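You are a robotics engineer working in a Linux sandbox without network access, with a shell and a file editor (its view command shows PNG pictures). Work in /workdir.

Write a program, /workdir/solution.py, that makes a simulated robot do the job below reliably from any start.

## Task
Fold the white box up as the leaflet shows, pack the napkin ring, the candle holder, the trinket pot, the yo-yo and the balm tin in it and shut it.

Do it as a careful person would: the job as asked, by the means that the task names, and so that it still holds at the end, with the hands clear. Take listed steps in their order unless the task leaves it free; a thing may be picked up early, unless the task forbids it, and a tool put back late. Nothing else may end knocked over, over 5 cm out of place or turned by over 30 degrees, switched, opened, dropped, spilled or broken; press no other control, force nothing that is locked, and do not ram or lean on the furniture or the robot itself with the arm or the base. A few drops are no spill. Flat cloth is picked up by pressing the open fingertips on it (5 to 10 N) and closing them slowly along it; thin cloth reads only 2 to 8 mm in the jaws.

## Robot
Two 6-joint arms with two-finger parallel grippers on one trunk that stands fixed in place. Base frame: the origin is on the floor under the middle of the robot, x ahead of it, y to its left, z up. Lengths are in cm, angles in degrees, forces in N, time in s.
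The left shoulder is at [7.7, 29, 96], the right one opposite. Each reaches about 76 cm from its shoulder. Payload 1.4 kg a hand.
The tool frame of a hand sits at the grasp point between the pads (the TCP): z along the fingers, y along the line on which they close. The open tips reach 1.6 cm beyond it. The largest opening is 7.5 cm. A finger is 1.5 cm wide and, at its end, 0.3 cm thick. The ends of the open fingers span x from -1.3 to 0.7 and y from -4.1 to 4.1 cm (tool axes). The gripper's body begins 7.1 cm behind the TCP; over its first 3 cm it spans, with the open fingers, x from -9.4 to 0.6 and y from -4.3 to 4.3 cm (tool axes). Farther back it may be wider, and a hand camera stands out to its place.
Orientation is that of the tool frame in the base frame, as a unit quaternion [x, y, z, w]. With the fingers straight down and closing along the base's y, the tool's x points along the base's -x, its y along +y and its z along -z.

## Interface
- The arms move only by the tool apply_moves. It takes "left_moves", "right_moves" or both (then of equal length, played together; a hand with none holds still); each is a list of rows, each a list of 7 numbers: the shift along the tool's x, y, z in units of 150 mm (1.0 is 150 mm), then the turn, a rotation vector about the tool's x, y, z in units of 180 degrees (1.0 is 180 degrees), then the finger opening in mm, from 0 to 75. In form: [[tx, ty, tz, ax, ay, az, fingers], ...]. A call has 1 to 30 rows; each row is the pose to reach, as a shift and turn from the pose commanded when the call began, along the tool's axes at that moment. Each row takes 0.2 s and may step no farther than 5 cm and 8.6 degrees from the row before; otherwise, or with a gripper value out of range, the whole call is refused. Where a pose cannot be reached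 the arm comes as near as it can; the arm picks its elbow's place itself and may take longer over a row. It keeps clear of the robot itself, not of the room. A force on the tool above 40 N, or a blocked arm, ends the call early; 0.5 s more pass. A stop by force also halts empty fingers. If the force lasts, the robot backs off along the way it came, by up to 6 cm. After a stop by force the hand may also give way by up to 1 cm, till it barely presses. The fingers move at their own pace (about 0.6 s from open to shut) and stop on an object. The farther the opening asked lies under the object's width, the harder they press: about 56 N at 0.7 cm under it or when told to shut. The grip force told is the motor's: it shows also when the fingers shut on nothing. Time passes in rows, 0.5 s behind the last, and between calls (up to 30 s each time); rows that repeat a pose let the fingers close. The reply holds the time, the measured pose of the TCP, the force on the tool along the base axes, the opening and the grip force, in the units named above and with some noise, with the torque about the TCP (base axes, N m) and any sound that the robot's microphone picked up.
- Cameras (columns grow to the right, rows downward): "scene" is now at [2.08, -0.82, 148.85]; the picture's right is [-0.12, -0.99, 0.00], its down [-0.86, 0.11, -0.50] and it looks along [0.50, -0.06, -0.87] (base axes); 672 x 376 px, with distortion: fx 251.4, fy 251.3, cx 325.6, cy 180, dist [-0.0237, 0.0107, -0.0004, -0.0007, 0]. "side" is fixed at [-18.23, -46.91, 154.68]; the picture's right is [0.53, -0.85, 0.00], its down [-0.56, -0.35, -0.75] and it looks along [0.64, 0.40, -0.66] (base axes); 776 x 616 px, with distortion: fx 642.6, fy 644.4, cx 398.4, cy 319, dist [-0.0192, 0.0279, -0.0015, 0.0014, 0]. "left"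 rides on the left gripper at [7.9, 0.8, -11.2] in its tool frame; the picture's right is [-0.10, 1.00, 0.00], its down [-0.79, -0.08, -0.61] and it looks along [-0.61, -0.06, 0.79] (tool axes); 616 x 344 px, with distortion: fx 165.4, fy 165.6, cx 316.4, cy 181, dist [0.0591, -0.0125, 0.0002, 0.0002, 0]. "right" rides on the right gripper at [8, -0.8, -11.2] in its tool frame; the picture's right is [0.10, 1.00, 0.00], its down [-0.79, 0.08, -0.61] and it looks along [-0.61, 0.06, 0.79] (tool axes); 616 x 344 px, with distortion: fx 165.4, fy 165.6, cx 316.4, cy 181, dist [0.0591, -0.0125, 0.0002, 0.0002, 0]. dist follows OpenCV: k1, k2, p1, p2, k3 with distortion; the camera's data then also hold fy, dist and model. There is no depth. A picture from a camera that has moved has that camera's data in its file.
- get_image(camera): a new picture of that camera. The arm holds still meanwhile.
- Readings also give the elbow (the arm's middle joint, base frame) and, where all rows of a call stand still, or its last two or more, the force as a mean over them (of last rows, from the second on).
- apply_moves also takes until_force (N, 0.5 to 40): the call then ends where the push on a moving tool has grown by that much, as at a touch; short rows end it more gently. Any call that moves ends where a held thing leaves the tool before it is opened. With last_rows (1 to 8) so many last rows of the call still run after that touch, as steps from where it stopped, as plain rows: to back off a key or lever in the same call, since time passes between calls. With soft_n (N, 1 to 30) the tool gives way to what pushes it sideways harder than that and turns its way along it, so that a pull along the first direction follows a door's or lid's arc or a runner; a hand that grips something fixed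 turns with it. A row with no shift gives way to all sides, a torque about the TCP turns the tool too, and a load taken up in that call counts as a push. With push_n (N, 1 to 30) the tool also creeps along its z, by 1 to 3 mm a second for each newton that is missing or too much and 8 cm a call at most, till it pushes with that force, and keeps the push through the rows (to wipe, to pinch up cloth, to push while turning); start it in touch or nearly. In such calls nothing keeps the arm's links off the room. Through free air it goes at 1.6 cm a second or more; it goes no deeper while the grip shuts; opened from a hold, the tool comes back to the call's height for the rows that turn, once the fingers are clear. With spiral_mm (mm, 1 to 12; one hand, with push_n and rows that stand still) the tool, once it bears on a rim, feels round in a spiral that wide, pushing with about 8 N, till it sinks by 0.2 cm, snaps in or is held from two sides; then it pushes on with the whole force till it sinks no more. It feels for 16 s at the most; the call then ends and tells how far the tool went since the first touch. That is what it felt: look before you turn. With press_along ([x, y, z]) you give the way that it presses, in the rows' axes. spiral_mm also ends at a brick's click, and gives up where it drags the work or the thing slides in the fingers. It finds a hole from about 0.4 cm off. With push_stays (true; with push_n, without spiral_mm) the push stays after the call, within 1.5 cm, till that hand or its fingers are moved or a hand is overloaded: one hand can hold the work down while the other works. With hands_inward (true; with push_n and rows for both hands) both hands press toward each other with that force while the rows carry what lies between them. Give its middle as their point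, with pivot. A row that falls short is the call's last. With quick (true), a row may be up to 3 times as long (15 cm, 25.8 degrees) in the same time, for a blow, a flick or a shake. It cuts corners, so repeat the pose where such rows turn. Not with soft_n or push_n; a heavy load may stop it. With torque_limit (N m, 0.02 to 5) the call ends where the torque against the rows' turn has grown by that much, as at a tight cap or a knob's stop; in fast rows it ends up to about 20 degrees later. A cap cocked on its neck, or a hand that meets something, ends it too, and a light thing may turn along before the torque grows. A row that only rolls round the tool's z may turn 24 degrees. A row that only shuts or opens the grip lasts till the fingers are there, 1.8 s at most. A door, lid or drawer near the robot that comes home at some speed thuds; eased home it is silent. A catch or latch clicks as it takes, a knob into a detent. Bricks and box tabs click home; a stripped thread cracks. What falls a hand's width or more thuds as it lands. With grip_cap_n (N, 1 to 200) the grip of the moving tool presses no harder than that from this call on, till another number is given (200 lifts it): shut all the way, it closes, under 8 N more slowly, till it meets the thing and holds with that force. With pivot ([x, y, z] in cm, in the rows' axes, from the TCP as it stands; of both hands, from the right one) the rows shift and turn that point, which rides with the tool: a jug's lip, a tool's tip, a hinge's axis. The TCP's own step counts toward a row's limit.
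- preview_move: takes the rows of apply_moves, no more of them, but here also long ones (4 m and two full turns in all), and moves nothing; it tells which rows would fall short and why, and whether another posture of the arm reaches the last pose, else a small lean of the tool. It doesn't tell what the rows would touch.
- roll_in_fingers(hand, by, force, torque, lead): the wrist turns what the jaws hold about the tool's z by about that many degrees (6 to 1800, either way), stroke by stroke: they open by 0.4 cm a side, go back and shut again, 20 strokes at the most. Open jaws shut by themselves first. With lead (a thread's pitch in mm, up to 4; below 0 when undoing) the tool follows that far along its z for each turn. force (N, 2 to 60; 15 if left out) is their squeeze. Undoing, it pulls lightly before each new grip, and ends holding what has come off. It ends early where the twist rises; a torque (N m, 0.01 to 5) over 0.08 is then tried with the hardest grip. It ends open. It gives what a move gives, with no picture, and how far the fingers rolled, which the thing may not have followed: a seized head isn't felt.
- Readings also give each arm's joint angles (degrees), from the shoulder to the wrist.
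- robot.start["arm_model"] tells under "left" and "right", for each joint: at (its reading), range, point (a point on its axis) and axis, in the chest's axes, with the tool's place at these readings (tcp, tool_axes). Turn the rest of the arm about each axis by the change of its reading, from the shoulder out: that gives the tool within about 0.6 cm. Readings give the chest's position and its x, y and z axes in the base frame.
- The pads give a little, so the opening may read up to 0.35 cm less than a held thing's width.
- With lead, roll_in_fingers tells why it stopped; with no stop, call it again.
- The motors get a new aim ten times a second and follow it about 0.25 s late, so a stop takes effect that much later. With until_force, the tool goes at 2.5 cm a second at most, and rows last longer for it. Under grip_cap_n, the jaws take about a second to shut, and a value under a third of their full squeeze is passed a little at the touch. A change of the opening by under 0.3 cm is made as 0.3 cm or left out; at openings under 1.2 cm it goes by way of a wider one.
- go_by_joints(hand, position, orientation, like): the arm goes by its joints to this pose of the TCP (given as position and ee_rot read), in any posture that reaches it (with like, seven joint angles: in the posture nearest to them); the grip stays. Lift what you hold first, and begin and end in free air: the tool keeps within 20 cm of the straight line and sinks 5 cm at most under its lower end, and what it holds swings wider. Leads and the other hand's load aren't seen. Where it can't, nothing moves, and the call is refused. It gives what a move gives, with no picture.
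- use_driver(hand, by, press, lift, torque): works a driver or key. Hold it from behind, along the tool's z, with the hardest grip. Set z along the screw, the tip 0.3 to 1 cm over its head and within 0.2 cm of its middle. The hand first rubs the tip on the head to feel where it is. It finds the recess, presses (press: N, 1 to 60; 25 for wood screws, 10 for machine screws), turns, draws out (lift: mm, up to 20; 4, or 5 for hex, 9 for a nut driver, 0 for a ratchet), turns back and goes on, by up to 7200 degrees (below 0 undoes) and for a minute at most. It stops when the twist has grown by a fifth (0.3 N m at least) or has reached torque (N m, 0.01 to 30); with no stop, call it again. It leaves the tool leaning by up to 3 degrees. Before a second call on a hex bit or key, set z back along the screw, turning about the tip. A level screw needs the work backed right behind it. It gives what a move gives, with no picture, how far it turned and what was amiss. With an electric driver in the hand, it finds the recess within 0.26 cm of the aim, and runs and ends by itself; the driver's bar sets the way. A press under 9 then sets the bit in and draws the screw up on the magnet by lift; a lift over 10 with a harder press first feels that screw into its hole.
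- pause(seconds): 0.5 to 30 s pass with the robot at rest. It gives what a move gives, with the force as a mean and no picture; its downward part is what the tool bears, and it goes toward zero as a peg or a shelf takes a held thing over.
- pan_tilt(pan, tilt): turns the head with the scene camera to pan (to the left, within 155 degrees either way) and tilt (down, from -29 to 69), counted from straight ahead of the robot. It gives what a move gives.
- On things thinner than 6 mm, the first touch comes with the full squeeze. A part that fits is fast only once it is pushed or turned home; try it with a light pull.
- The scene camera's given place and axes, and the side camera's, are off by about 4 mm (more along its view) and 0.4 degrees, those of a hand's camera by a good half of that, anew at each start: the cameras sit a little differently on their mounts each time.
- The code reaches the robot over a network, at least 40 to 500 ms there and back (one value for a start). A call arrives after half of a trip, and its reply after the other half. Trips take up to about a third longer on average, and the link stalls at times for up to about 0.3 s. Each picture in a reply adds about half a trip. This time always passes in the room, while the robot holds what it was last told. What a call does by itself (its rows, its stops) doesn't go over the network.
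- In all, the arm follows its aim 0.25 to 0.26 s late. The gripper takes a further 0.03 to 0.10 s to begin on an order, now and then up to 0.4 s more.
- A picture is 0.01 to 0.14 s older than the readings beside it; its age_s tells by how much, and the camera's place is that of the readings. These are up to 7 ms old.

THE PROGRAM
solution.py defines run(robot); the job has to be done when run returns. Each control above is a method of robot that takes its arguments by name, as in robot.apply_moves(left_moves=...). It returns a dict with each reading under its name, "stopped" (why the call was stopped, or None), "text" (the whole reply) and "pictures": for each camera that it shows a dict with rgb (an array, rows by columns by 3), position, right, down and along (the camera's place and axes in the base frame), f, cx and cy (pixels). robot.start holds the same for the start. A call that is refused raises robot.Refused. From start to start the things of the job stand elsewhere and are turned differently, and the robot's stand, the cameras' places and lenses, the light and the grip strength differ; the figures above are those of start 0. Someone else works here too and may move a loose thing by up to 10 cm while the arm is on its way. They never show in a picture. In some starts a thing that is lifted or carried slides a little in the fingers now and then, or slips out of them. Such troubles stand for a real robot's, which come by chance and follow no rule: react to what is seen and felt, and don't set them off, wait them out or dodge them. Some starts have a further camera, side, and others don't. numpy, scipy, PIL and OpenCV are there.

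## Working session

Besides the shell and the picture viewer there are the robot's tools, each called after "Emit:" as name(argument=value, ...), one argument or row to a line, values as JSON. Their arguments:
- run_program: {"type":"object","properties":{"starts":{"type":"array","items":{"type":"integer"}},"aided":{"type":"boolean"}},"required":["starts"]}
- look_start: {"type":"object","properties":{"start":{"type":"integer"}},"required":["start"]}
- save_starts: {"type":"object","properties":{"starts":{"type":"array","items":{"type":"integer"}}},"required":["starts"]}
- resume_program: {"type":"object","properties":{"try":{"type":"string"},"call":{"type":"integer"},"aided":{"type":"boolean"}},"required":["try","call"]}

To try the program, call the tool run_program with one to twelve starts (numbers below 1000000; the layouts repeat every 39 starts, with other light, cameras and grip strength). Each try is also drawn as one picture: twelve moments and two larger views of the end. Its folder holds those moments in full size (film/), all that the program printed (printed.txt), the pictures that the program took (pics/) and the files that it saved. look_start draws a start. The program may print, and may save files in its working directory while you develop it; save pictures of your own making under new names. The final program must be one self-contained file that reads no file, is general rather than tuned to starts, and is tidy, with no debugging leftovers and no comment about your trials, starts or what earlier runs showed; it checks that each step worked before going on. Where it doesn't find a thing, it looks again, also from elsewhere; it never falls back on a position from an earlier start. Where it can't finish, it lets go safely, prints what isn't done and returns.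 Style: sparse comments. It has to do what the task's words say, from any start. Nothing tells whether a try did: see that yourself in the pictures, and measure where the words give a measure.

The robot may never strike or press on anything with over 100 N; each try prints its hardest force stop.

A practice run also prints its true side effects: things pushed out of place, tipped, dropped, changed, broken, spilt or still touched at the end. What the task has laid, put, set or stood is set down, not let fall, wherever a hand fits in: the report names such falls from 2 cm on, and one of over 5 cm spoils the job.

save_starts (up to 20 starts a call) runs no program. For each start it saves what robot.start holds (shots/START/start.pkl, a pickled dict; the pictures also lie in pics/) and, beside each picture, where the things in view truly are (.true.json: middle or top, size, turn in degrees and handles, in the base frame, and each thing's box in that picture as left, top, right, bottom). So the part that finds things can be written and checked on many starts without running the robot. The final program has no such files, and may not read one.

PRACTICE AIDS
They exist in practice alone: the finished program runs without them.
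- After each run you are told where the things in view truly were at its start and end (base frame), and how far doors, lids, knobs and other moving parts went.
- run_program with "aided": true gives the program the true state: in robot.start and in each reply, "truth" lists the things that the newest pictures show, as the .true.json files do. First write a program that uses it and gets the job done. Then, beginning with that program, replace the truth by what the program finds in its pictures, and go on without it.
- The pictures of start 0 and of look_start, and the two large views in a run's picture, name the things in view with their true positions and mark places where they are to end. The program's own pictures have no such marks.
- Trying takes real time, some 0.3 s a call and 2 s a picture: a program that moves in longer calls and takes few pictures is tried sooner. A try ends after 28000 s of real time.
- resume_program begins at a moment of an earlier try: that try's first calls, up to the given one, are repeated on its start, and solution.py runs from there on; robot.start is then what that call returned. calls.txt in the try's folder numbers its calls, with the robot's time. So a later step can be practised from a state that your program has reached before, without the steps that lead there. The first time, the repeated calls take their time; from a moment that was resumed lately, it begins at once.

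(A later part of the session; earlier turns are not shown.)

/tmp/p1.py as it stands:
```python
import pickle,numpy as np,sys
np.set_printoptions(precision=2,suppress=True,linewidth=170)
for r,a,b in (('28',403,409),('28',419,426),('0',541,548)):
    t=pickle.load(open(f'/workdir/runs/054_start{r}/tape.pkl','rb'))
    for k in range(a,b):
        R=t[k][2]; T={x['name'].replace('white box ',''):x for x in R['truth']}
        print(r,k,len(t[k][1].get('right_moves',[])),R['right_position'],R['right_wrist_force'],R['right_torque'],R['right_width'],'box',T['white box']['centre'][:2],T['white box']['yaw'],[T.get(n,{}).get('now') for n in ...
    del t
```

```bash
cd /workdir && ls && cp -r src src_066 && cat p1.py && cat ed.py
```

```text
an1.py
an10.py
an11.py
an12.py
an2.py
an3.py
an4.py
an5.py
an6.py
an7.py
an8.py
an9.py
arm.py
bot.py
bound.pkl
box.py
build.sh
cal.pkl
cals.py
cam.py
col.py
crop.py
dry.py
dry2.py
dry3.py
e1.py
e10.py
e11.py
e12.py
e13.py
e2.py
e20.py
e21.py
e22.py
e23.py
e24.py
e25.py
e26.py
e3.py
e4.py
e5.py
e6.py
e7.py
e8.py
e9.py
ed.py
flatfit.py
geo.py
harness.py
head.py
kin.py
last.sh
lay.py
layouts.pkl
lib0.py
mk.sh
model.py
mont.py
ov.sh
p1.py
pics
prim.py
rep.py
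runs
s1.py
s2.py
sec.sh
see.py
shots
solution.py
src
src_054
src_055
src_065
start0
t1.py
t2.py
t3.py
t4.py
t5.py
t6.py
t7.py
t8.py
t9.py
tp.py
tq.py
tr.py
v
vs.py
vt.py
x1.py
x2.py
x3.py
x4.py
from ed import *
# seeing
sub('src/30_see.py','''def search(view, box, centres, yaws, gap=3):''','''def outline_support(views, box):
    """How many more points of the box's outline the pictures show than not."""
    support = 0
    for view in views:
        _, _, uv, n, bare = edges_in_view(view, box.frames())
        off, height = nearest_steps(view, uv[bare], n[bare], 2)
        support += np.sum(np.where((abs(off) < 1.2) & (height > .07), 1, -1))
    return support


def search(view, box, centres, yaws, gap=3):''')
sub('src/50_rig.py','''        return [2. if abs(self.box.a[name]) > 3 else .2 for name in NAMES[1:]]
''','''        """A pried crease's angle is only reckoned; the others are flat or have been measured."""
        return [6. if 3 < angle < 35 else 2. if abs(angle) > 3 else .2 for angle in map(self.box.a.get, NAMES[1:])]
''')
sub('src/40_arm.py','''    def plan(self, *way''','''    def dig(self, p, R, way):
        """How much harder the soft arm presses down for each newton of friction that it drags along way."""
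        q = self.joints(p, R)
        if q is None:
            return 9.
        tcp, _, joints, axes = chain(self.hand, q)
        levers = np.cross(axes, tcp + R @ TIP - joints)
        give = levers.T / STIFFNESS @ levers
        return give[2] @ way / give[2, 2]

    def plan(self, *way''')
cut('src/60_hands.py','    def handhold(self','    def route(self','''    def handhold(self, way, spots):
        """The room that the left fingertips have to lead the blank through these poses, where they press on it, and how."""
        arm, holds, best = self.left, [], (-99,)
        for (k, at), azimuth, trail in itertools.product(enumerate(spots), (0, -45, 45, -90, 90), (0, 12, -12, 24)):
            path = [box.at(*at, CARD) for box in way]
            ahead = [unit(b - a + X * .01) for a, b in ((path[0], path[1]), (path[-2], path[-1]))]
            R = rot(np.cross(Z, unit(sum(ahead))), trail) @ lean(azimuth)
            digs = arm.dig(path[0], R, ahead[0]), arm.dig(path[-1], R, ahead[1])
            holds.append((max(.3, max(digs), -.6 * min(digs)) + abs(trail) / 60 + abs(azimuth) / 900 + k / 20, at, R))
        for _, at, R in sorted(holds, key=lambda hold: hold[0]):
            gap = min(self.room.inland[self.room.cell(box.at(*at))] - 1 for box in way)
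            for box, z in ((way[0], 8), *((box, CARD) for box in way[::-1])):
                if gap > best[0]:
                    gap = min(gap, self.clearance(arm, box.at(*at, z), R, 0, box=box))
            best = max(best, (gap, at, R), key=lambda hold: hold[0])
            if gap > .5:
                break
        return best

''')
sub('src/60_hands.py','''                gap = min(gap, self.handhold(first, LID)[0]) if gap > best[0] else gap
''','''                for poses, spots in ((arc, LID), (first[:4], MIDDLE)):
                    gap = min(gap, self.handhold(poses, spots)[0]) if gap > best[0] else gap
''','''            hold = self.handhold(first, LID)[1:]
            self.slide(*hold, first[3].c, 1.5)
            self.steady(self.right, *pivot[:2], 70 - self.box.yaw, 35, force=9)
            self.slide(*hold, None, .6)
            self.park(self.right)
        self.slide(*self.handhold(last, MIDDLE)[1:], last[-1].c, .6)
        self.lift_off(self.left)
''','''            self.slide(*self.handhold(first[:4], MIDDLE)[1:], first[3].c, 1.5)
            self.steady(self.right, *pivot[:2], 70 - self.box.yaw, 35, force=9)
            self.slide(*self.handhold(first[3:], LID)[1:], None, .6)
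            self.park(self.right)
        self.slide(*self.handhold(last, MIDDLE)[1:], last[-1].c, .6)
''','''        for _ in range(18):
            tip,''','''        for _ in range(30):
            tip,''','''            if np.linalg.norm(way) < near:
                return
''','''            if np.linalg.norm(way) < near:
                return self.lift_off(arm)
''','''self.land(arm, box.at(*at, CARD), R, force=10)''','''self.land(arm, box.at(*at, CARD + .7 * abs(R[2, 0])), R, force=10)''')
# pry
cut('src/70_fold.py','        for tried in range(7):','            arm.move(pose(-3.5, wide, 1)','''        for _ in range(7):
            self.check_box('left')
''')
sub('src/70_fold.py','''    def pry(self, name):''','''    def pry(self, name, least):''','''                if arm.width < length - 1.2:
                    arm.move(pose(angle, width, 1), force=NOTHING, hold=1)
                    break
''','''                held = arm.width > length - 1.2
                if not held:
                    arm.move(pose(angle, width, 1), force=NOTHING, hold=1)
                    break
            box.a[name] = 18 + .7 * box.a[name] if held else max(box.a[name], angle / 5)
''','''            arm.move(pose(angle * .7, 7.5, 2.5), pose(-3.5, 7.5, 7.2), hold=1)
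''','''            arm.move(pose(angle * .7, 7.5, 2.5), pose(-3.5, 7.5, 7.2), hold=1)
            DEV.say(f'reckoned {box.a[name]:.0f}', name, arms=[arm])  #D
            if box.a[name] > least:
                return
''','''            if now > peak - 3 or''','''            if now > peak - (3 if angle < 170 else 10) or''',
'''        if flat:
            arm.move(box.pose(x, -20.5, 1.6, roll(30, 40)), step=2, hold=2, cap=200)
            arm.true_up()
            arm.move(box.pose(x, -20.5, .9, roll(30, 40)), box.pose(x, -18.2, .9, roll(30, 40)), step=.7)
            stages = [(0, 20, 4.2, 30, 0, 0), (20, 35, 3.8, 30, 0, 0),''','''        if flat:
            if box.a['inner'] < LEAST_PRY['inner'] - 2:
                raise Failed('the inner wall lies too flat')
            arm.move(box.pose(x, -20.5, 1.9, roll(30, 40)), step=2, hold=2, cap=200)
            arm.true_up()
            arm.move(box.pose(x, -20.5, 1.3, roll(30, 40)), box.pose(x, -18, 1.3, roll(30, 40)), step=.7)
            stages = [(0, 28, 4.1, 30, 0, 0), (20, 38, 3.8, 30, 0, 0),''',
'''EAR_AZIMUTHS =''','''LEAST_PRY = {**dict.fromkeys(HINGES, 14), 'inner': 24}
EAR_AZIMUTHS =''')
sub('src/70_fold.py','def pry(self, name, least):','def pry(self, name):','if box.a[name] > least:','if box.a[name] > LEAST_PRY[name]:')
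sub('src/80_main.py','''        if self.box.a[name] < 14:
''','''        if self.box.a[name] < LEAST_PRY[name]:
''','''        if not self.locked:
            self.station(self.folding_y, FRONT)
''','''        if not self.locked:
            if self.box.a['front'] < 20:
                self.crease('inner')
            self.station(self.folding_y, FRONT)
''','''box.a['back'] + box.a['lid'] < 174''','''box.a['back'] + box.a['lid'] < 176''','for count in range(5):','for count in range(7):')
# pack
sub('src/74_pack.py','''        for outlook in (None, ((34, -12, 20), lean(20, 0)), ((40, 2, 20), lean(30, 20)), ((50, -14, 18), lean(15, 30))):
''','''        for outlook in (None, *SEARCHES):
''','''

def bearing(''','''SEARCHES = [((34, -12, 20), lean(20, 0)), ((29, -24, 17), lean(10, -30)), ((28, -4, 17), lean(45, -30)),
            ((40, 2, 20), lean(30, 20)), ((50, -14, 18), lean(15, 30))]


def bearing(''','(6.4 - 2 * radius)','(6.2 - 2 * radius)','(4.8 - radius) * sx','(4.7 - radius) * sx',
'''            overlap = max((THINGS[n][0] + radius - np.linalg.norm(p - at) for n, p in self.packed.items()), default=0)
''','''            if not sx:
                at = min(at + cuboid(np.linspace(-.6, .6, 7), np.linspace(-.6, .6, 7), [0.]), key=overlap)
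''','''options.append((at, sx, tilt, 0) if overlap < .6 else (at + Z * 2.2, 0, tilt, 9 - overlap))''','''options.append((at, sx, tilt, 0) if overlap(at) < .6 else (at + Z * 2.2, 0, tilt, 9 - overlap(at)))''',
'''        options = []
''','''        def overlap(at):
            return max((THINGS[n][0] + radius - np.linalg.norm(p - at) for n, p in self.packed.items()), default=0)

        options = []
''')
# lid
cut('src/77_close.py','    def find_lid(self)','    def lift_lid','''    def look_at_lid(self, states):
        """From above a lid ajar looks shut, so the right hand looks along it too. Keep the state that fits best."""
        def fitting(angles):
            box, seen = copy.deepcopy(self.box), [copy.copy(view) for view in views]
            box.a['back'], box.a['lid'], box.a['flap'] = angles
            fit(seen, box, np.r_[1, 1, 2, [3 if name in ('back', 'lid', 'flap') else 1 for name in NAMES[1:]]], [8, 5, 3, 2, 2])
            return outline_support(seen, box), box

        views = [self.view('scene'), self.view('right')]
        log('     lids', *sorted(((int(m), *(round(b.a[n]) for n in ('back', 'lid', 'flap'))) for m, b in map(fitting, states)), reverse=True)[:4])  #D
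        support, box = max(map(fitting, states), key=lambda result: result[0])
        log('   lid', support, *[f"{box.a[n]:.0f} ({DEV.now(n)})" for n in ('back', 'lid', 'flap')])  #D
        if support < 60:
            self.look('scene', loose={'back': (-4, 100)})
            raise Moved('the box has moved')
        self.box.c, self.box.yaw = box.c, box.yaw
        self.box.a.update({name: box.a[name] for name in ('back', 'lid', 'flap')})

    def find_lid(self):
        self.park(self.left)
        self.hover(self.right, *self.box.pose(*LID_OUTLOOK), grip=0, height=14)
        ajar = (0, 0), (16, 2), (40, 8), (57, 5), (55, 25), (52, 52), (70, 52), (90, 58), (90, 70)
        self.look_at_lid([(88, 92, 87), (88, 86, 92), (88, 79, 96)] + [(*lid, flap) for lid in ajar for flap in (30, 49, 66)])

''')
sub('src/77_close.py','''class Closer(Packer):''','''LID_OUTLOOK = 0, -14, 14, roll(55)


class Closer(Packer):''','box.pose(0, -14, 14, roll(55)), hold=2','box.pose(*LID_OUTLOOK), hold=2',
'''        self.look('scene', 'right', loose={'lid': (20, 86), 'flap': (30, 90)})
''','''        self.look_at_lid([(*lid, box.a['flap']) for lid in ((90, 40), (90, 58), (86, 68), (88, 80))])
''','''        box.a.update(back=90, lid=61)
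''','','''slope, rest, R = 90 - box.a['lid'],''','''slope, rest, R = 180 - box.a['back'] - box.a['lid'],''',
'''        box.a.update(back=16, lid=2)''','''        box.a.update(back=16, lid=2, flap=box.a['flap'] - 1)''')
def sub(f,*pairs):
    f='/workdir/src/'+f; s=open(f).read()
    for a,b in zip(pairs[::2],pairs[1::2]):
        assert s.count(a)==1,(f,a,s.count(a)); s=s.replace(a,b)
    open(f,'w').write(s)
def cut(f,a,b,new):
    f='/workdir/src/'+f; s=open(f).read(); i=s.index(a); j=s.index(b,i+1) if b else len(s); open(f,'w').write(s[:i]+new+s[j:])
```

```bash
cd /workdir && sed -i "s#'src/#'#g" p1.py && python3 p1.py && ./build.sh && wc -l src/* && cat src/00_head.py src/10_kin.py src/20_box.py
```

```text
   33 src/00_head.py
   78 src/10_kin.py
   84 src/20_box.py
  281 src/30_see.py
   79 src/35_room.py
  138 src/40_arm.py
  154 src/50_rig.py
  229 src/60_hands.py
  259 src/70_fold.py
  171 src/74_pack.py
  149 src/77_close.py
  212 src/80_main.py
   51 src/99_dev.py
 1918 total
"""Fold the white mailer box, pack five round things in it and shut it.

Lengths are in cm, angles in degrees, forces in N. The box's own frame has y from
the front wall to the lid; L and R in a panel's name mean its -x and +x side.
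"""
import contextlib
import copy
import itertools
import math

import cv2
import numpy as np
from scipy.ndimage import distance_transform_edt, map_coordinates
from scipy.optimize import least_squares
from scipy.spatial import ConvexHull
from scipy.spatial.transform import Rotation as Rot

X, Y, Z = np.eye(3)
TABLE = 74.


class Failed(Exception):
    """A step did not work."""


class Blocked(Failed):
    """An arm was stopped or could not get there."""


class Moved(Failed):
    """Something is no longer where it was."""


# ---------------------------------------------------------------- kinematics

SIDE = {'left': 1, 'right': -1}
LIMITS = np.array([[-148, 173], [-88, 118], [25, 175], [-87, 87], [2, 178], [-118, 118.]])
FLANGE = np.array([[0, 0, 1.], [0, 1, 0], [-1, 0, 0]])
TIP = Z * 1.6


def unit(v):
    return np.asarray(v, float) / np.linalg.norm(v)


def cos_sin(degrees):
    return math.cos(math.radians(degrees)), math.sin(math.radians(degrees))


def rot(axis, degrees):
    x, y, z = axis
    c, s = cos_sin(degrees)
    K = np.array([[0, -z, y], [z, 0, -x], [-y, x, 0]])
    return np.eye(3) + s * K + (1 - c) * K @ K


def turned(vector):
    return Rot.from_rotvec(np.radians(vector)).as_matrix()


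def turn_of(R):
    return np.degrees(Rot.from_matrix(R).as_rotvec())


def lean(azimuth, tilt=0.):
    """Fingers down, tipped toward azimuth with the camera on the low side; they close across it."""
    return rot(Z, azimuth) @ rot(Y, -tilt) @ np.diag([-1., 1, -1])


def roll(degrees, tilt=0.):
    """Fingers closing along y, their tips swung toward +y."""
    return rot(X, degrees) @ lean(0, tilt)


def chain(hand, q):
    """The TCP's pose, and each joint's place and axis."""
    s = SIDE[hand]
    A = rot(Z, -s * q[0])
    B, C, D = (A @ rot(Y, a) for a in (q[1], q[1] + q[2] - 90, q[1] + q[2] + q[3] - 90))
    E = D @ rot(Z, s * (q[4] - 90)) @ rot(X, -s * q[5])
    base = np.array([6, 30. * s, 96])
    joints = np.cumsum([base, A[:, 0] * 2, B[:, 2] * 26.4, C @ [24.5, 0, 6], D[:, 0] * 7.4, np.zeros(3)], 0)
    axes = np.array([-s * Z, A[:, 1], A[:, 1], A[:, 1], s * D[:, 2], -s * E[:, 0]])
    return joints[5] + E @ [16.63, 0, -4.4], E @ FLANGE, joints, axes


def fk(hand, q):
    return chain(hand, q)[:2]


def ik(hand, p, R):
    s = SIDE[hand]
    w = p - R @ [4.4, 0, 16.63] - [6, 30 * s, 96]
    swing = math.atan2(w[1], w[0])
    M = rot(Z, -math.degrees(swing)) @ R @ FLANGE.T
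    pitch = math.atan2(-M[2, 0], M[0, 0])
    r, z = math.hypot(w[0], w[1]) - 2 - 7.4 * math.cos(pitch), w[2] + 7.4 * math.sin(pitch)
    span = math.hypot(r, z)
    c = (26.4 ** 2 + span ** 2 - 24.5 ** 2 - 6 ** 2) / (2 * 26.4 * span)
    if abs(c) > 1:
        return None
    upper = math.atan2(r, z) - math.acos(c)
    fore = math.atan2(26.4 * math.cos(upper) - z, r - 26.4 * math.sin(upper)) + math.atan2(6, 24.5)
    yaw, spin = math.asin(np.clip(M[1, 0], -1, 1)), math.atan2(-M[1, 2], M[1, 1])
    return np.degrees([-s * swing, upper, fore - upper, pitch - fore, s * yaw, -s * spin]) + [0, 0, 90, 0, 90, 0]


def slack_in_joints(q):
    return -np.inf if q is None else min((q - LIMITS[:, 0]).min(), (LIMITS[:, 1] - q).min())


# ---------------------------------------------------------------- the box

CARD = .3


def build_panels():
    """name: parent, a point on the crease, the crease's axis, outline in the flat blank."""
    def both(half):
        return half + [(-x, y) for x, y in half[::-1]]

    panels = {
        'floor': (None, (0, 0), X, both([(7.65, -7.9), (7.65, 7.9)])),
        'front': ('floor', (0, -7.9), -X, both([(7.75, -13.02), (7.75, -7.9)])),
        'rim': ('front', (0, -13.02), -X, both([(7.4, -13.69), (7.4, -13.02)])),
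        'inner': ('rim', (0, -13.69), -X, both([(2.4, -18.75), (2.6, -19.03), (5.75, -19.03), (5.95, -18.75),
                                                (7.15, -18.75), (7.4, -13.69)])),
        'back': ('floor', (0, 7.9), X, both([(7.65, 7.9), (7.65, 13.02)])),
        'lid': ('back', (0, 13.02), X, both([(7.2, 13.02), (7.2, 27.8)])),
        'flap': ('lid', (0, 27.8), X, both([(6.85, 27.8), (5.6, 32.05)]))}
    for s, n in ((-1, 'L'), (1, 'R')):
        for name, parent, at, axis, outline in (
                ('side', 'floor', (s * 7.65, 0), -s * Y, [(7.65, -7.57), (12.77, -7.57), (12.77, 7.57), (7.65, 7.57)]),
                ('front ear', 'side ' + n, (0, -7.57), -X,
                 [(7.95, -13.65), (11.6, -13.65), (12.6, -11.7), (12.6, -7.57), (7.95, -7.57)]),
                ('back ear', 'side ' + n, (0, 7.57), X, [(7.95, 7.57), (12.6, 7.57), (12.6, 11.5), (11.6, 13.45), (7.95, 13.45)]),
                ('wing', 'lid', (s * 7.2, 0), -s * Y,
                 [(7.2, 13.7), (8.3, 14.1), (9.6, 15.1), (10.7, 16.6), (11.5, 18.2), (11.5, 25.5), (7.2, 27.2)])):
            panels[f'{name} {n}'] = parent, at, axis, [(s * x, y) for x, y in outline][::s]
    return panels


PANELS = build_panels()
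NAMES = list(PANELS)


class Box:
    def __init__(self):
        self.c, self.yaw, self.a = np.array([0, 0, TABLE]), 0., dict.fromkeys(PANELS, 0.)

    @property
    def B(self):
        return rot(Z, self.yaw)

    def at(self, x, y, z=0.):
        return self.c + self.B @ [x, y, z]

    def pose(self, x, y, z, R):
        return self.at(x, y, z), self.B @ R

    def local(self, p):
        return (p - self.c) @ self.B

    def put(self, x, y, yaw):
        box = copy.copy(self)
        box.c, box.yaw = np.array([x, y, TABLE]), yaw
        return box

    def corners(self):
        return np.array([t + R @ [*p, 0] for name, (R, t) in self.frames().items() if name for p in PANELS[name][3]])

    def frames(self, **angles):
        frames = {None: (self.B, self.c + Z * CARD / 2)}
        for name, (parent, at, axis, _) in PANELS.items():
            R, t = frames[parent]
            A, p = rot(axis, angles.get(name, self.a[name])), np.array([*at, 0.])
            frames[name] = R @ A, t + R @ (p - A @ p)
        return frames

    def on(self, name, x, y, z=0., **angles):
        """Where a point of the flat blank is once the creases are at these angles."""
        R, t = self.frames(**angles)[name]
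        return t + R @ [x, y, z]

    def distance(self, P, standing=False):
        """How far each point is from the card, or from the panels that don't lie flat."""
        frames, least = self.frames(), np.full(len(P), 99.)
        for name, walls in zip(PANELS, PANEL_WALLS):
            R, t = frames[name]
            if not standing or any(abs(self.a[hinge]) > 3 for hinge in lineage(name)):
                Q = (P - t) @ R
                least = np.minimum(least, np.hypot(np.maximum(0, (Q[:, :2] @ walls[:, :2].T + walls[:, 2]).max(1)), Q[:, 2]))
        return least - CARD / 2
```

```bash
cd /workdir && tail -n 12 src/20_box.py && cat src/35_room.py src/40_arm.py src/50_rig.py
```

```text
    def distance(self, P, standing=False):
        """How far each point is from the card, or from the panels that don't lie flat."""
        frames, least = self.frames(), np.full(len(P), 99.)
        for name, walls in zip(PANELS, PANEL_WALLS):
            R, t = frames[name]
            if not standing or any(abs(self.a[hinge]) > 3 for hinge in lineage(name)):
                Q = (P - t) @ R
                least = np.minimum(least, np.hypot(np.maximum(0, (Q[:, :2] @ walls[:, :2].T + walls[:, 2]).max(1)), Q[:, 2]))
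        return least - CARD / 2


# name: radius, height, radius of the clearest rim, and rings of a tint (from, to, tint, spread);
# a second ring's brightness counts from the first one's
THINGS = {
    'balm tin': (2.4, 1.9, 2.4, [(.8, 2., (-.06, -.56, .45), (.08, .28, .5))]),
    'yo-yo': (2.5, 2.1, 2.45, [(.8, 2., (.72, .02, -.52), (.2, .12, .45))]),
    'candle holder': (2.7, 2.1, 1.85, [(.5, 1.4, (-.23, .21, .7), (.07, .07, .45)), (2.15, 2.5, (-.05, -.06, -.45), (.08, .1, .35))]),
    'napkin ring': (2.3, 2., 2.3, [(1.7, 2.05, (-.17, .12, .45), (.07, .07, .45)), (.3, 1., (-.1, .08, -.85), (.18, .15, .4))]),
    'trinket pot': (2.2, 2.2, 2.2, [(.7, 1.7, (.04, .125, -.42), (.07, .06, .35))])}
LEAFLET_LEAN = .42


def circle(degrees):
    return np.stack([np.cos(np.radians(degrees)), np.sin(np.radians(degrees)), 0 * degrees], -1)


def spot(view, name, feet):
    """Which of these places a thing most likely stands on, and how well it matches."""
    _, height, _, rings = THINGS[name]
    score, level = np.ones(len(feet)), 0
    for low, high, tint, spread in rings:
        ring = (np.linspace(low, high, 3)[:, None, None] * circle(np.arange(0, 360, 30.))).reshape(-1, 3)
        tints, ok = view.tints(feet[:, None] + Z * height + ring)
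        like = np.sum(np.sqrt(likeness(tints - level, tint, spread)) * ok, 1) / np.maximum(ok.sum(1), .7 * len(ring))
        score = np.minimum(score, like ** 2)
        level = tints.mean(1, keepdims=True) * Z
    return feet[score.argmax()], score.max()


def pinpoint(view, name, foot):
    """Go by the far half of the top's rim, the only edge that the thing's own side does not blur."""
    _, height, rim, rings = THINGS[name]
    away = foot - view.p
    arc = circle(np.degrees(np.arctan2(away[1], away[0])) + np.arange(-100, 101, 8.))
    gap = max(.15, 1.1 * np.linalg.norm(away) / view.f[0])
    near = foot + cuboid(np.arange(-1.2, 1.21, .08), np.arange(-1.2, 1.21, .08), [0.])
    (inside, ok), (outside, ok_too) = (view.tints(near[:, None] + Z * height + arc * r) for r in (rim - gap, rim + gap))
    way = unit(np.multiply(rings[0][2], [1, 1, .15]))
    edge = np.sum(np.sqrt(np.clip((inside - outside) @ way, 0, .6)) * ok * ok_too, 1)
    return near[edge.argmax()] if (ok & ok_too).mean() > .6 else foot


class Room:
    """Where there is bare table, and how far the leaflet lets a hand go."""

    def __init__(self, view, box):
        self.xs, self.ys = np.arange(10, 90, .5), np.arange(-55, 60, .5)
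        grid = np.stack(np.meshgrid(self.xs, self.ys, [TABLE], indexing='ij'), -1)[:, :, 0]
        tints, ok = view.tints(grid)
        like = likeness(tints, 0, (.1, .1, .9))
        blank = box.distance(grid.reshape(-1, 3)).reshape(like.shape) < 1
        disc = cv2.getStructuringElement(cv2.MORPH_ELLIPSE, (19, 19))
        top = cv2.morphologyEx(((like > .4) & ok | blank).astype(np.uint8), cv2.MORPH_OPEN, np.ones((5, 5), np.uint8))
        top = cv2.morphologyEx(cv2.morphologyEx(top, cv2.MORPH_CLOSE, disc), cv2.MORPH_OPEN, disc)
        labels = cv2.connectedComponents(top)[1]
        top = labels == labels[self.cell(box.c)]
        self.inland = distance_transform_edt(top) / 2
        beyond = ~top & ok & (self.xs[:, None] > 42)
        self.far = np.where(top.any(0) & beyond.any(0), self.xs[beyond.argmax(0)], 90)
        self.right = self.ys[np.argmax(top.sum(0) > 60)]
        self.far[self.ys < self.right + 4] = 90
        near_top = (distance_transform_edt(~top) < 8) & (self.xs[:, None] < self.far - 1) & (self.ys < 40)
        self.feet = grid[near_top]

    def cell(self, P):
        return tuple(np.clip(np.rint((P[..., k] - axis[0]) * 2).astype(int), 0, len(axis) - 1) for k, axis in enumerate((self.xs, self.ys)))

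    def to_leaflet(self, P):
        aside = np.arange(-6, 7)
        ahead = self.far[self.cell(P[:, None] + aside[:, None] * Y)[1]] + (P[:, 2:] - TABLE) * LEAFLET_LEAN - P[:, :1]
        return np.maximum(.9 * ahead, abs(aside)).min()

    def gap(self, parts):
        """The least distance of an arm from leaflet, platform and table; the fingers may touch the table."""
        hand = np.concatenate(parts[:6])
        platform = np.maximum(0, np.c_[hand[:, 0] - 17.3, abs(hand[:, 1]) - 45.5, abs(hand[:, 2] - 86.5) - 3])
        return min(self.to_leaflet(np.concatenate(parts[:6] + parts[8:])), np.linalg.norm(platform, axis=1).min(),
                   np.concatenate(parts[2:6])[:, 2].min() - TABLE + 1)


# ---------------------------------------------------------------- the arms

LAG = np.array([.05, .22, .22, .5, .4, .4])         # degrees that friction holds a joint back
STIFFNESS = np.array([350, 350, 350, 35, 20, 20.])  # N m per radian


class Arm:
    """Poses are those of the point midway between the fingertips, with the arm's errors taken out."""

    def __init__(self, rig, hand):
        self.rig, self.hand = rig, hand
        self.error = np.zeros(15)  # joint offsets, base shift, camera mount
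        self.grip = min(75., 10 * self.width)
        self.contact = TIP
        self.restart()
        self.adrift = False

    def restart(self):
        self.q = self.sent = self.read()
        self.aim, self.row = self.pose(), np.r_[self.q, self.grip]
        self.lead, self.trim, self.force = np.zeros(6), np.zeros(6), np.zeros(3)

    @property
    def width(self):
        return self.rig.last[self.hand + '_width']

    def read(self):
        last = self.rig.last
        return ik(self.hand, np.array(last[self.hand + '_position']), Rot.from_quat(last[self.hand + '_ee_rot']).as_matrix())

    def pose(self, q=None):
        p, R = fk(self.hand, (self.read() if q is None else q) + self.error[:6])
        return p + R @ TIP + self.error[6:9], R

    def joints(self, p, R):
        q = ik(self.hand, p - R @ TIP - self.error[6:9], R)
        return None if q is None else q - self.error[:6]

    def nearest_joints(self, p, R, guess):
        """Near the end of a joint's range the hand leans by a few degrees instead."""
        def misfit(q):
            tip, axes = self.pose(q)
            return np.r_[(tip - p) * 200, turn_of(axes @ R.T)]

        q = self.joints(p, R)
        if slack_in_joints(q) >= 0:
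            return q
        best = least_squares(misfit, np.clip(guess, *LIMITS.T), bounds=LIMITS.T, ftol=1e-5)
        if np.linalg.norm(best.fun) > 9:
            raise Blocked(f'the {self.hand} arm cannot reach {np.round(p)}')
        return best.x

    def parts(self, q=None, width=None):
        q = self.read() if q is None else q
        return arm_parts(self.hand, q + self.error[:6], self.error[6:9], self.width if width is None else width)

    def wind_up(self, q, force):
        """How far the soft joints must be sent past q for the contact point to push with force."""
        p, R, joints, axes = chain(self.hand, q)
        return np.degrees(np.sum(axes * np.cross(p + R @ self.contact - joints, force), 1) / 100 / STIFFNESS)

    def dig(self, p, R, way):
        """How much harder the soft arm presses down for each newton of friction that it drags along way."""
        q = self.joints(p, R)
        if q is None:
            return 9.
        tcp, _, joints, axes = chain(self.hand, q)
        levers = np.cross(axes, tcp + R @ TIP - joints)
        give = levers.T / STIFFNESS @ levers
        return give[2] @ way / give[2, 2]

    def plan(self, *way, step=3., turn=7., hold=0, force=None, grip=None):
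        """Rows through the poses (place, axes and perhaps a grip), ending with force and hold rows at rest."""
        stops, (p, R), grip = [], self.aim, self.grip if grip is None else grip
        for goal, axes, *new_grip in way:
            grip, swing = new_grip[0] if new_grip else grip, turn_of(R.T @ axes)
            n = math.ceil(max(1, np.linalg.norm(goal - p) / step, np.linalg.norm(swing) / turn))
            for t in np.arange(1, n + 1) / n:
                stops.append((self.nearest_joints(p + (goal - p) * t, R @ turned(swing * t), stops[-1][0] if stops else self.q), grip))
            p, R = goal, axes
        stops += [(stops[-1][0] if stops else self.q, grip)] * hold
        old, new, rows = self.force, self.force if force is None else np.array(force, float), []
        for k, (q, g) in enumerate(stops):
            self.lead, self.q = np.clip(self.lead + (q - self.q) * 3, -LAG, LAG), q
            push = old + (new - old) * min(1, (k + 1) / max(1, len(stops) - hold / 2))
            rows.append(np.r_[np.clip(q + self.lead + self.trim + self.wind_up(q, push), *(LIMITS + [-.8, .8]).T), g, q])
        self.aim, self.force, self.grip = (p, R), new, grip
        return rows

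    def move(self, *way, cap=None, push=None, **how):
        self.adrift |= push is not None
        self.rig.play({self: self.plan(*way, **how)}, cap, push)

    def to(self, p, **how):
        self.move((p, self.aim[1]), **how)

    def true_up(self):
        """Make up for what the arm trails its aim by in free air."""
        self.trim = self.trim + np.clip(self.q - self.read(), -3, 3) * np.repeat([.6, .3], 3)

    def press(self, force, hold=3):
        self.move(force=-Z * force, hold=hold)

    def go(self, p, R, **how):
        """By the joints where the straight way is out of their range."""
        try:
            rows = self.plan((p, R), **how)
        except Blocked:
            goal = self.joints(p, R)
            if slack_in_joints(goal) < 0:
                raise
            rows = self.plan(*(self.pose(q) for q in np.linspace(self.q, goal, 13)[1:]), **how)
        self.rig.play({self: rows})

    def swing(self, p, R, **how):
        """Through free air."""
        self.trim, self.contact = np.zeros(6), TIP
        self.recover()
        self.go(p, R, **how)

    def recover(self):
        """After a stop the robot's own idea of the commanded pose is only roughly known: set it anew."""
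        if self.adrift:
            p, R = fk(self.hand, self.sent)
            try:
                self.rig.call('go_by_joints', hand=self.hand, position=p.tolist(), orientation=Rot.from_matrix(R).as_quat().tolist(),
                              like=self.rig.last[self.hand + '_joint angles'])
            except self.rig.robot.Refused as why:
                log('refused', why)  #D
                return
            self.adrift = False


def row_between(hand, q0, q1):
    (p0, R0), (p1, R1) = fk(hand, q0), fk(hand, q1)
    return np.r_[(p1 - p0) @ R0 / 15, turn_of(R0.T @ R1) / 180]


class Rig:
    """The robot with both arms and its cameras, and what it knows of the box."""

    def __init__(self, robot):
        self.robot, self.last, self.heard = robot, robot.start, ''
        self.left, self.right = self.arms = Arm(self, 'left'), Arm(self, 'right')
        self.box = Box()
        self.head_error, self.sightings, self.box_places, self.views = np.zeros(6), [], [], []

    def call(self, name, **arguments):
        self.last = getattr(self.robot, name)(**arguments)
        self.heard += str(self.last.get('heard') or '')

    def play(self, plans, cap=None, push=None):
        """Run both arms' rows together, in calls and steps that the robot accepts."""
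        while any(plans.values()):
            count = max(map(len, plans.values()))
            plans = {arm: rows + (rows or [arm.row])[-1:] * (count - len(rows)) for arm, rows in plans.items()}
            chunk, done = {arm: [] for arm in plans}, []
            while len(done) < 30 and (not done or done[-1] < count):
                k = done[-1] if done else 0
                ends = {arm: (chunk[arm][-1][:6] if done else arm.sent, rows[k]) for arm, rows in plans.items()}
                strides = [abs(row_between(arm.hand, q, row[:6])) for arm, (q, row) in ends.items()]
                n = math.ceil(max(1, *(max(np.linalg.norm(s[:3]) * 15 / 4.6, np.linalg.norm(s[3:]) * 180 / 8.1) for s in strides)))
                for arm, (q, row) in ends.items():
                    chunk[arm].append(np.r_[q + (row[:6] - q) / n, row[6:]])
                done.append(k + (n == 1))
            moves = {arm.hand + '_moves': [[*row_between(arm.hand, arm.sent, row[:6]).tolist(), float(row[6])] for row in rows]
                     for arm, rows in chunk.items()}
            DEV.chunk = {arm.hand: rows for arm, rows in chunk.items()}  #D
            self.call('apply_moves', **moves, **{key: n for key, n in (('grip_cap_n', cap), ('push_n', push)) if n})
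            for arm, rows in chunk.items():
                arm.sent, arm.row = rows[-1][:6], rows[-1]
            why, cap = self.last['stopped'] or next((key for key in self.last if 'out of reach' in key), ''), None
            if why:
                log('  !!', why, *[v for k, v in self.last.items() if 'out of reach' in k])  #D
                for arm in self.arms:
                    arm.sent, arm.adrift = arm.read(), True
                if 'left the tool' not in why:
                    for arm in self.arms:
                        arm.restart()
                    raise Blocked(why)
                # card that springs out of the jaws ends a call as well; go on from that row
                k = done[min(len(done), max(2, int(why.split('row ')[1].split()[0]))) - 2]
                plans = {arm: plans.get(arm, [])[k:] or [arm.row] for arm in self.arms}
            else:
                plans = {arm: rows[done[-1]:] for arm, rows in plans.items()}

    def camera_pose(self, camera, q, p, R, error):
        """Where a camera truly is that the robot believes to be at p, R."""
        if camera == 'scene':
            return p + error[:3], turned(error[3:]) @ R
        (p0, R0), (p1, R1) = fk(camera, q), fk(camera, q + error[:6])
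        return p1 + error[6:9] + R1 @ ((p - p0) @ R0 + error[9:12]), R1 @ turned(error[12:]) @ R0.T @ R

    def view(self, camera):
        picture = self.robot.get_image(camera=camera)['pictures'][camera]
        arm = getattr(self, camera, None)
        u, _, v = np.linalg.svd(np.array([picture[k] for k in ('right', 'down', 'along')]).T)
        told = camera, arm and arm.read(), np.array(picture['position']), u @ v
        p, R = self.camera_pose(*told, arm.error if arm else self.head_error)
        parts = [PLATFORM] + [part for a in self.arms for k, part in enumerate(a.parts()) if a is not arm or k < 4]
        view = View(picture, p, R, (.07, .12) if arm else (.03, .02), parts)
        view.told = told
        DEV.keep(picture, view, parts)  #D
        return view

    def sight(self, view):
        """Note where this camera is as seen from the flat blank."""
        view, share, count, H = straighten(view, self.box)
        log('  sight', view.told[0], round(share, 2), count, np.sqrt(np.diag(np.linalg.inv(H))[17:]))  #D
        if share < .85 or count < 70:
            return False
        spread = np.linalg.inv(H)[17:, 17:] + np.diag(np.repeat([.06, .12] if view.told[0] != 'scene' else [.01, .01], 3) ** 2)
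        self.sightings.append((view.told, self.box.local(view.p), self.box.B.T @ view.R,
                               np.linalg.cholesky(np.linalg.inv(spread)).T, len(self.box_places) - 1))
        self.calibrate()
        return True

    def note_place(self, view):
        self.box_places.append(np.r_[self.box.c[:2], self.box.yaw])
        if not self.sight(view):
            self.box_places.pop()
            raise Failed('I cannot see the box well')

    def calibrate(self):
        """Find the errors of arms and cameras that explain all sightings of the blank."""
        def misfit(x):
            errors, rows = {'left': x[:15], 'right': x[15:30], 'scene': x[30:36]}, [x[:36] / usual]
            for told, p, R, weight, k in self.sightings:
                *centre, yaw = x[36 + 3 * k:39 + 3 * k]
                B, (p1, R1) = rot(Z, yaw), self.camera_pose(*told, errors[told[0]])
                rows.append(weight @ np.r_[B @ p + [*centre, TABLE] - p1, turn_of(B @ R @ R1.T)])
            return np.concatenate(rows + [(x[36:] - start[36:]) / 20])

        usual = np.r_[np.tile(np.repeat([1.5, 3, .25, .2, .25], 3), 2), np.repeat([.5, .4], 3)]
        start = np.concatenate([self.left.error, self.right.error, self.head_error, *self.box_places])
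        x = least_squares(misfit, start, x_scale='jac', ftol=1e-3).x
        x = least_squares(misfit, x, x_scale='jac', ftol=1e-3, loss='soft_l1', f_scale=2).x
        log('     misfit before', misfit(start)[36:][6 * len(self.sightings) - 6:][:6], 'rms', np.sqrt(np.mean(misfit(x)[36:] ** 2)).round(2))  #D
        self.left.error, self.right.error, self.head_error = x[:15], x[15:30], x[30:36]
        self.box_places = list(x[36:].reshape(-1, 3))
        self.box.c[:2], self.box.yaw = x[-3:-1], x[-1]
        for arm in self.arms:
            arm.aim = arm.pose(arm.q)

    def find_box(self, view, area, yaws):
        """Look for the box all over an area; true if one of the best places fits."""
        tries = []
        for yaw in yaws:
            box = copy.deepcopy(self.box)
            tries.append((search(view, box, area, [yaw]), box))
        fits = []
        for _, box in sorted(tries, key=lambda t: -t[0])[:6]:
            share, count, _ = fit([copy.copy(view)], box, np.r_[2, 2, 5, self.crease_play()], [6, 5, 3, 2, 2])
            fits.append((share * min(1, count / 60), box))
        share, box = max(fits, key=lambda t: t[0])
        log('  find', round(share, 2), box.c, round(box.yaw, 1))  #D
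        if share > .65:
            self.box.c, self.box.yaw = box.c, (box.yaw + 180) % 360 - 180
        return share > .65

    def crease_play(self):
        """A pried crease's angle is only reckoned; the others are flat or have been measured."""
        return [6. if 3 < angle < 35 else 2. if abs(angle) > 3 else .2 for angle in map(self.box.a.get, NAMES[1:])]

    def look(self, *cameras, loose=None):
        """Bring the box's place up to date, and measure the loose creases, each within its range."""
        loose = loose or {}
        views = [self.view(camera) for camera in cameras]
        for attempt in range(3):
            box, seen = copy.deepcopy(self.box), [copy.copy(view) for view in views]
            share, count, H = fit(seen, box, np.r_[1, 1, 2, self.crease_play()], [8, 5, 3, 2], ~moved_by(loose))
            if share > .6 and count > 30 and (np.diag(np.linalg.inv(H))[:3] < [.04, .04, .3]).all():
                break
            log('  poor look', cameras, round(share, 2), count, np.diag(np.linalg.inv(H))[:3])  #D
            if 'scene' not in cameras:
                cameras, views = ('scene', *cameras), [self.view('scene')] + views
            elif not self.find_box(views[cameras.index('scene')], places(*self.box.c[:2], 13, 13, 1), self.box.yaw + np.arange(-42, 43, 6)):
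                raise Failed('I cannot see the box')
        else:
            raise Failed('I cannot see the box')
        for k, (name, span) in enumerate(loose.items()):
            box.a[name], support = scan(seen, box, name, *span, moved_by([name]) & ~moved_by(list(loose)[k + 1:]))
            log(f'     scan {name} {box.a[name]:.0f} support {support:.0f}')  #D
        if loose:
            fit(seen, box, np.r_[.2, .2, .5, [2. if abs(box.a[name]) > 3 or name in loose else .2 for name in NAMES[1:]]], [2, 2])
        moved = np.linalg.norm(box.c - self.box.c) + abs(box.yaw - self.box.yaw) / 4
        self.box.c, self.box.yaw, self.views = box.c, box.yaw, seen
        self.box.a.update({name: box.a[name] for name in loose})
        DEV.looked(cameras, share, count, moved, loose)  #D
        return moved
```

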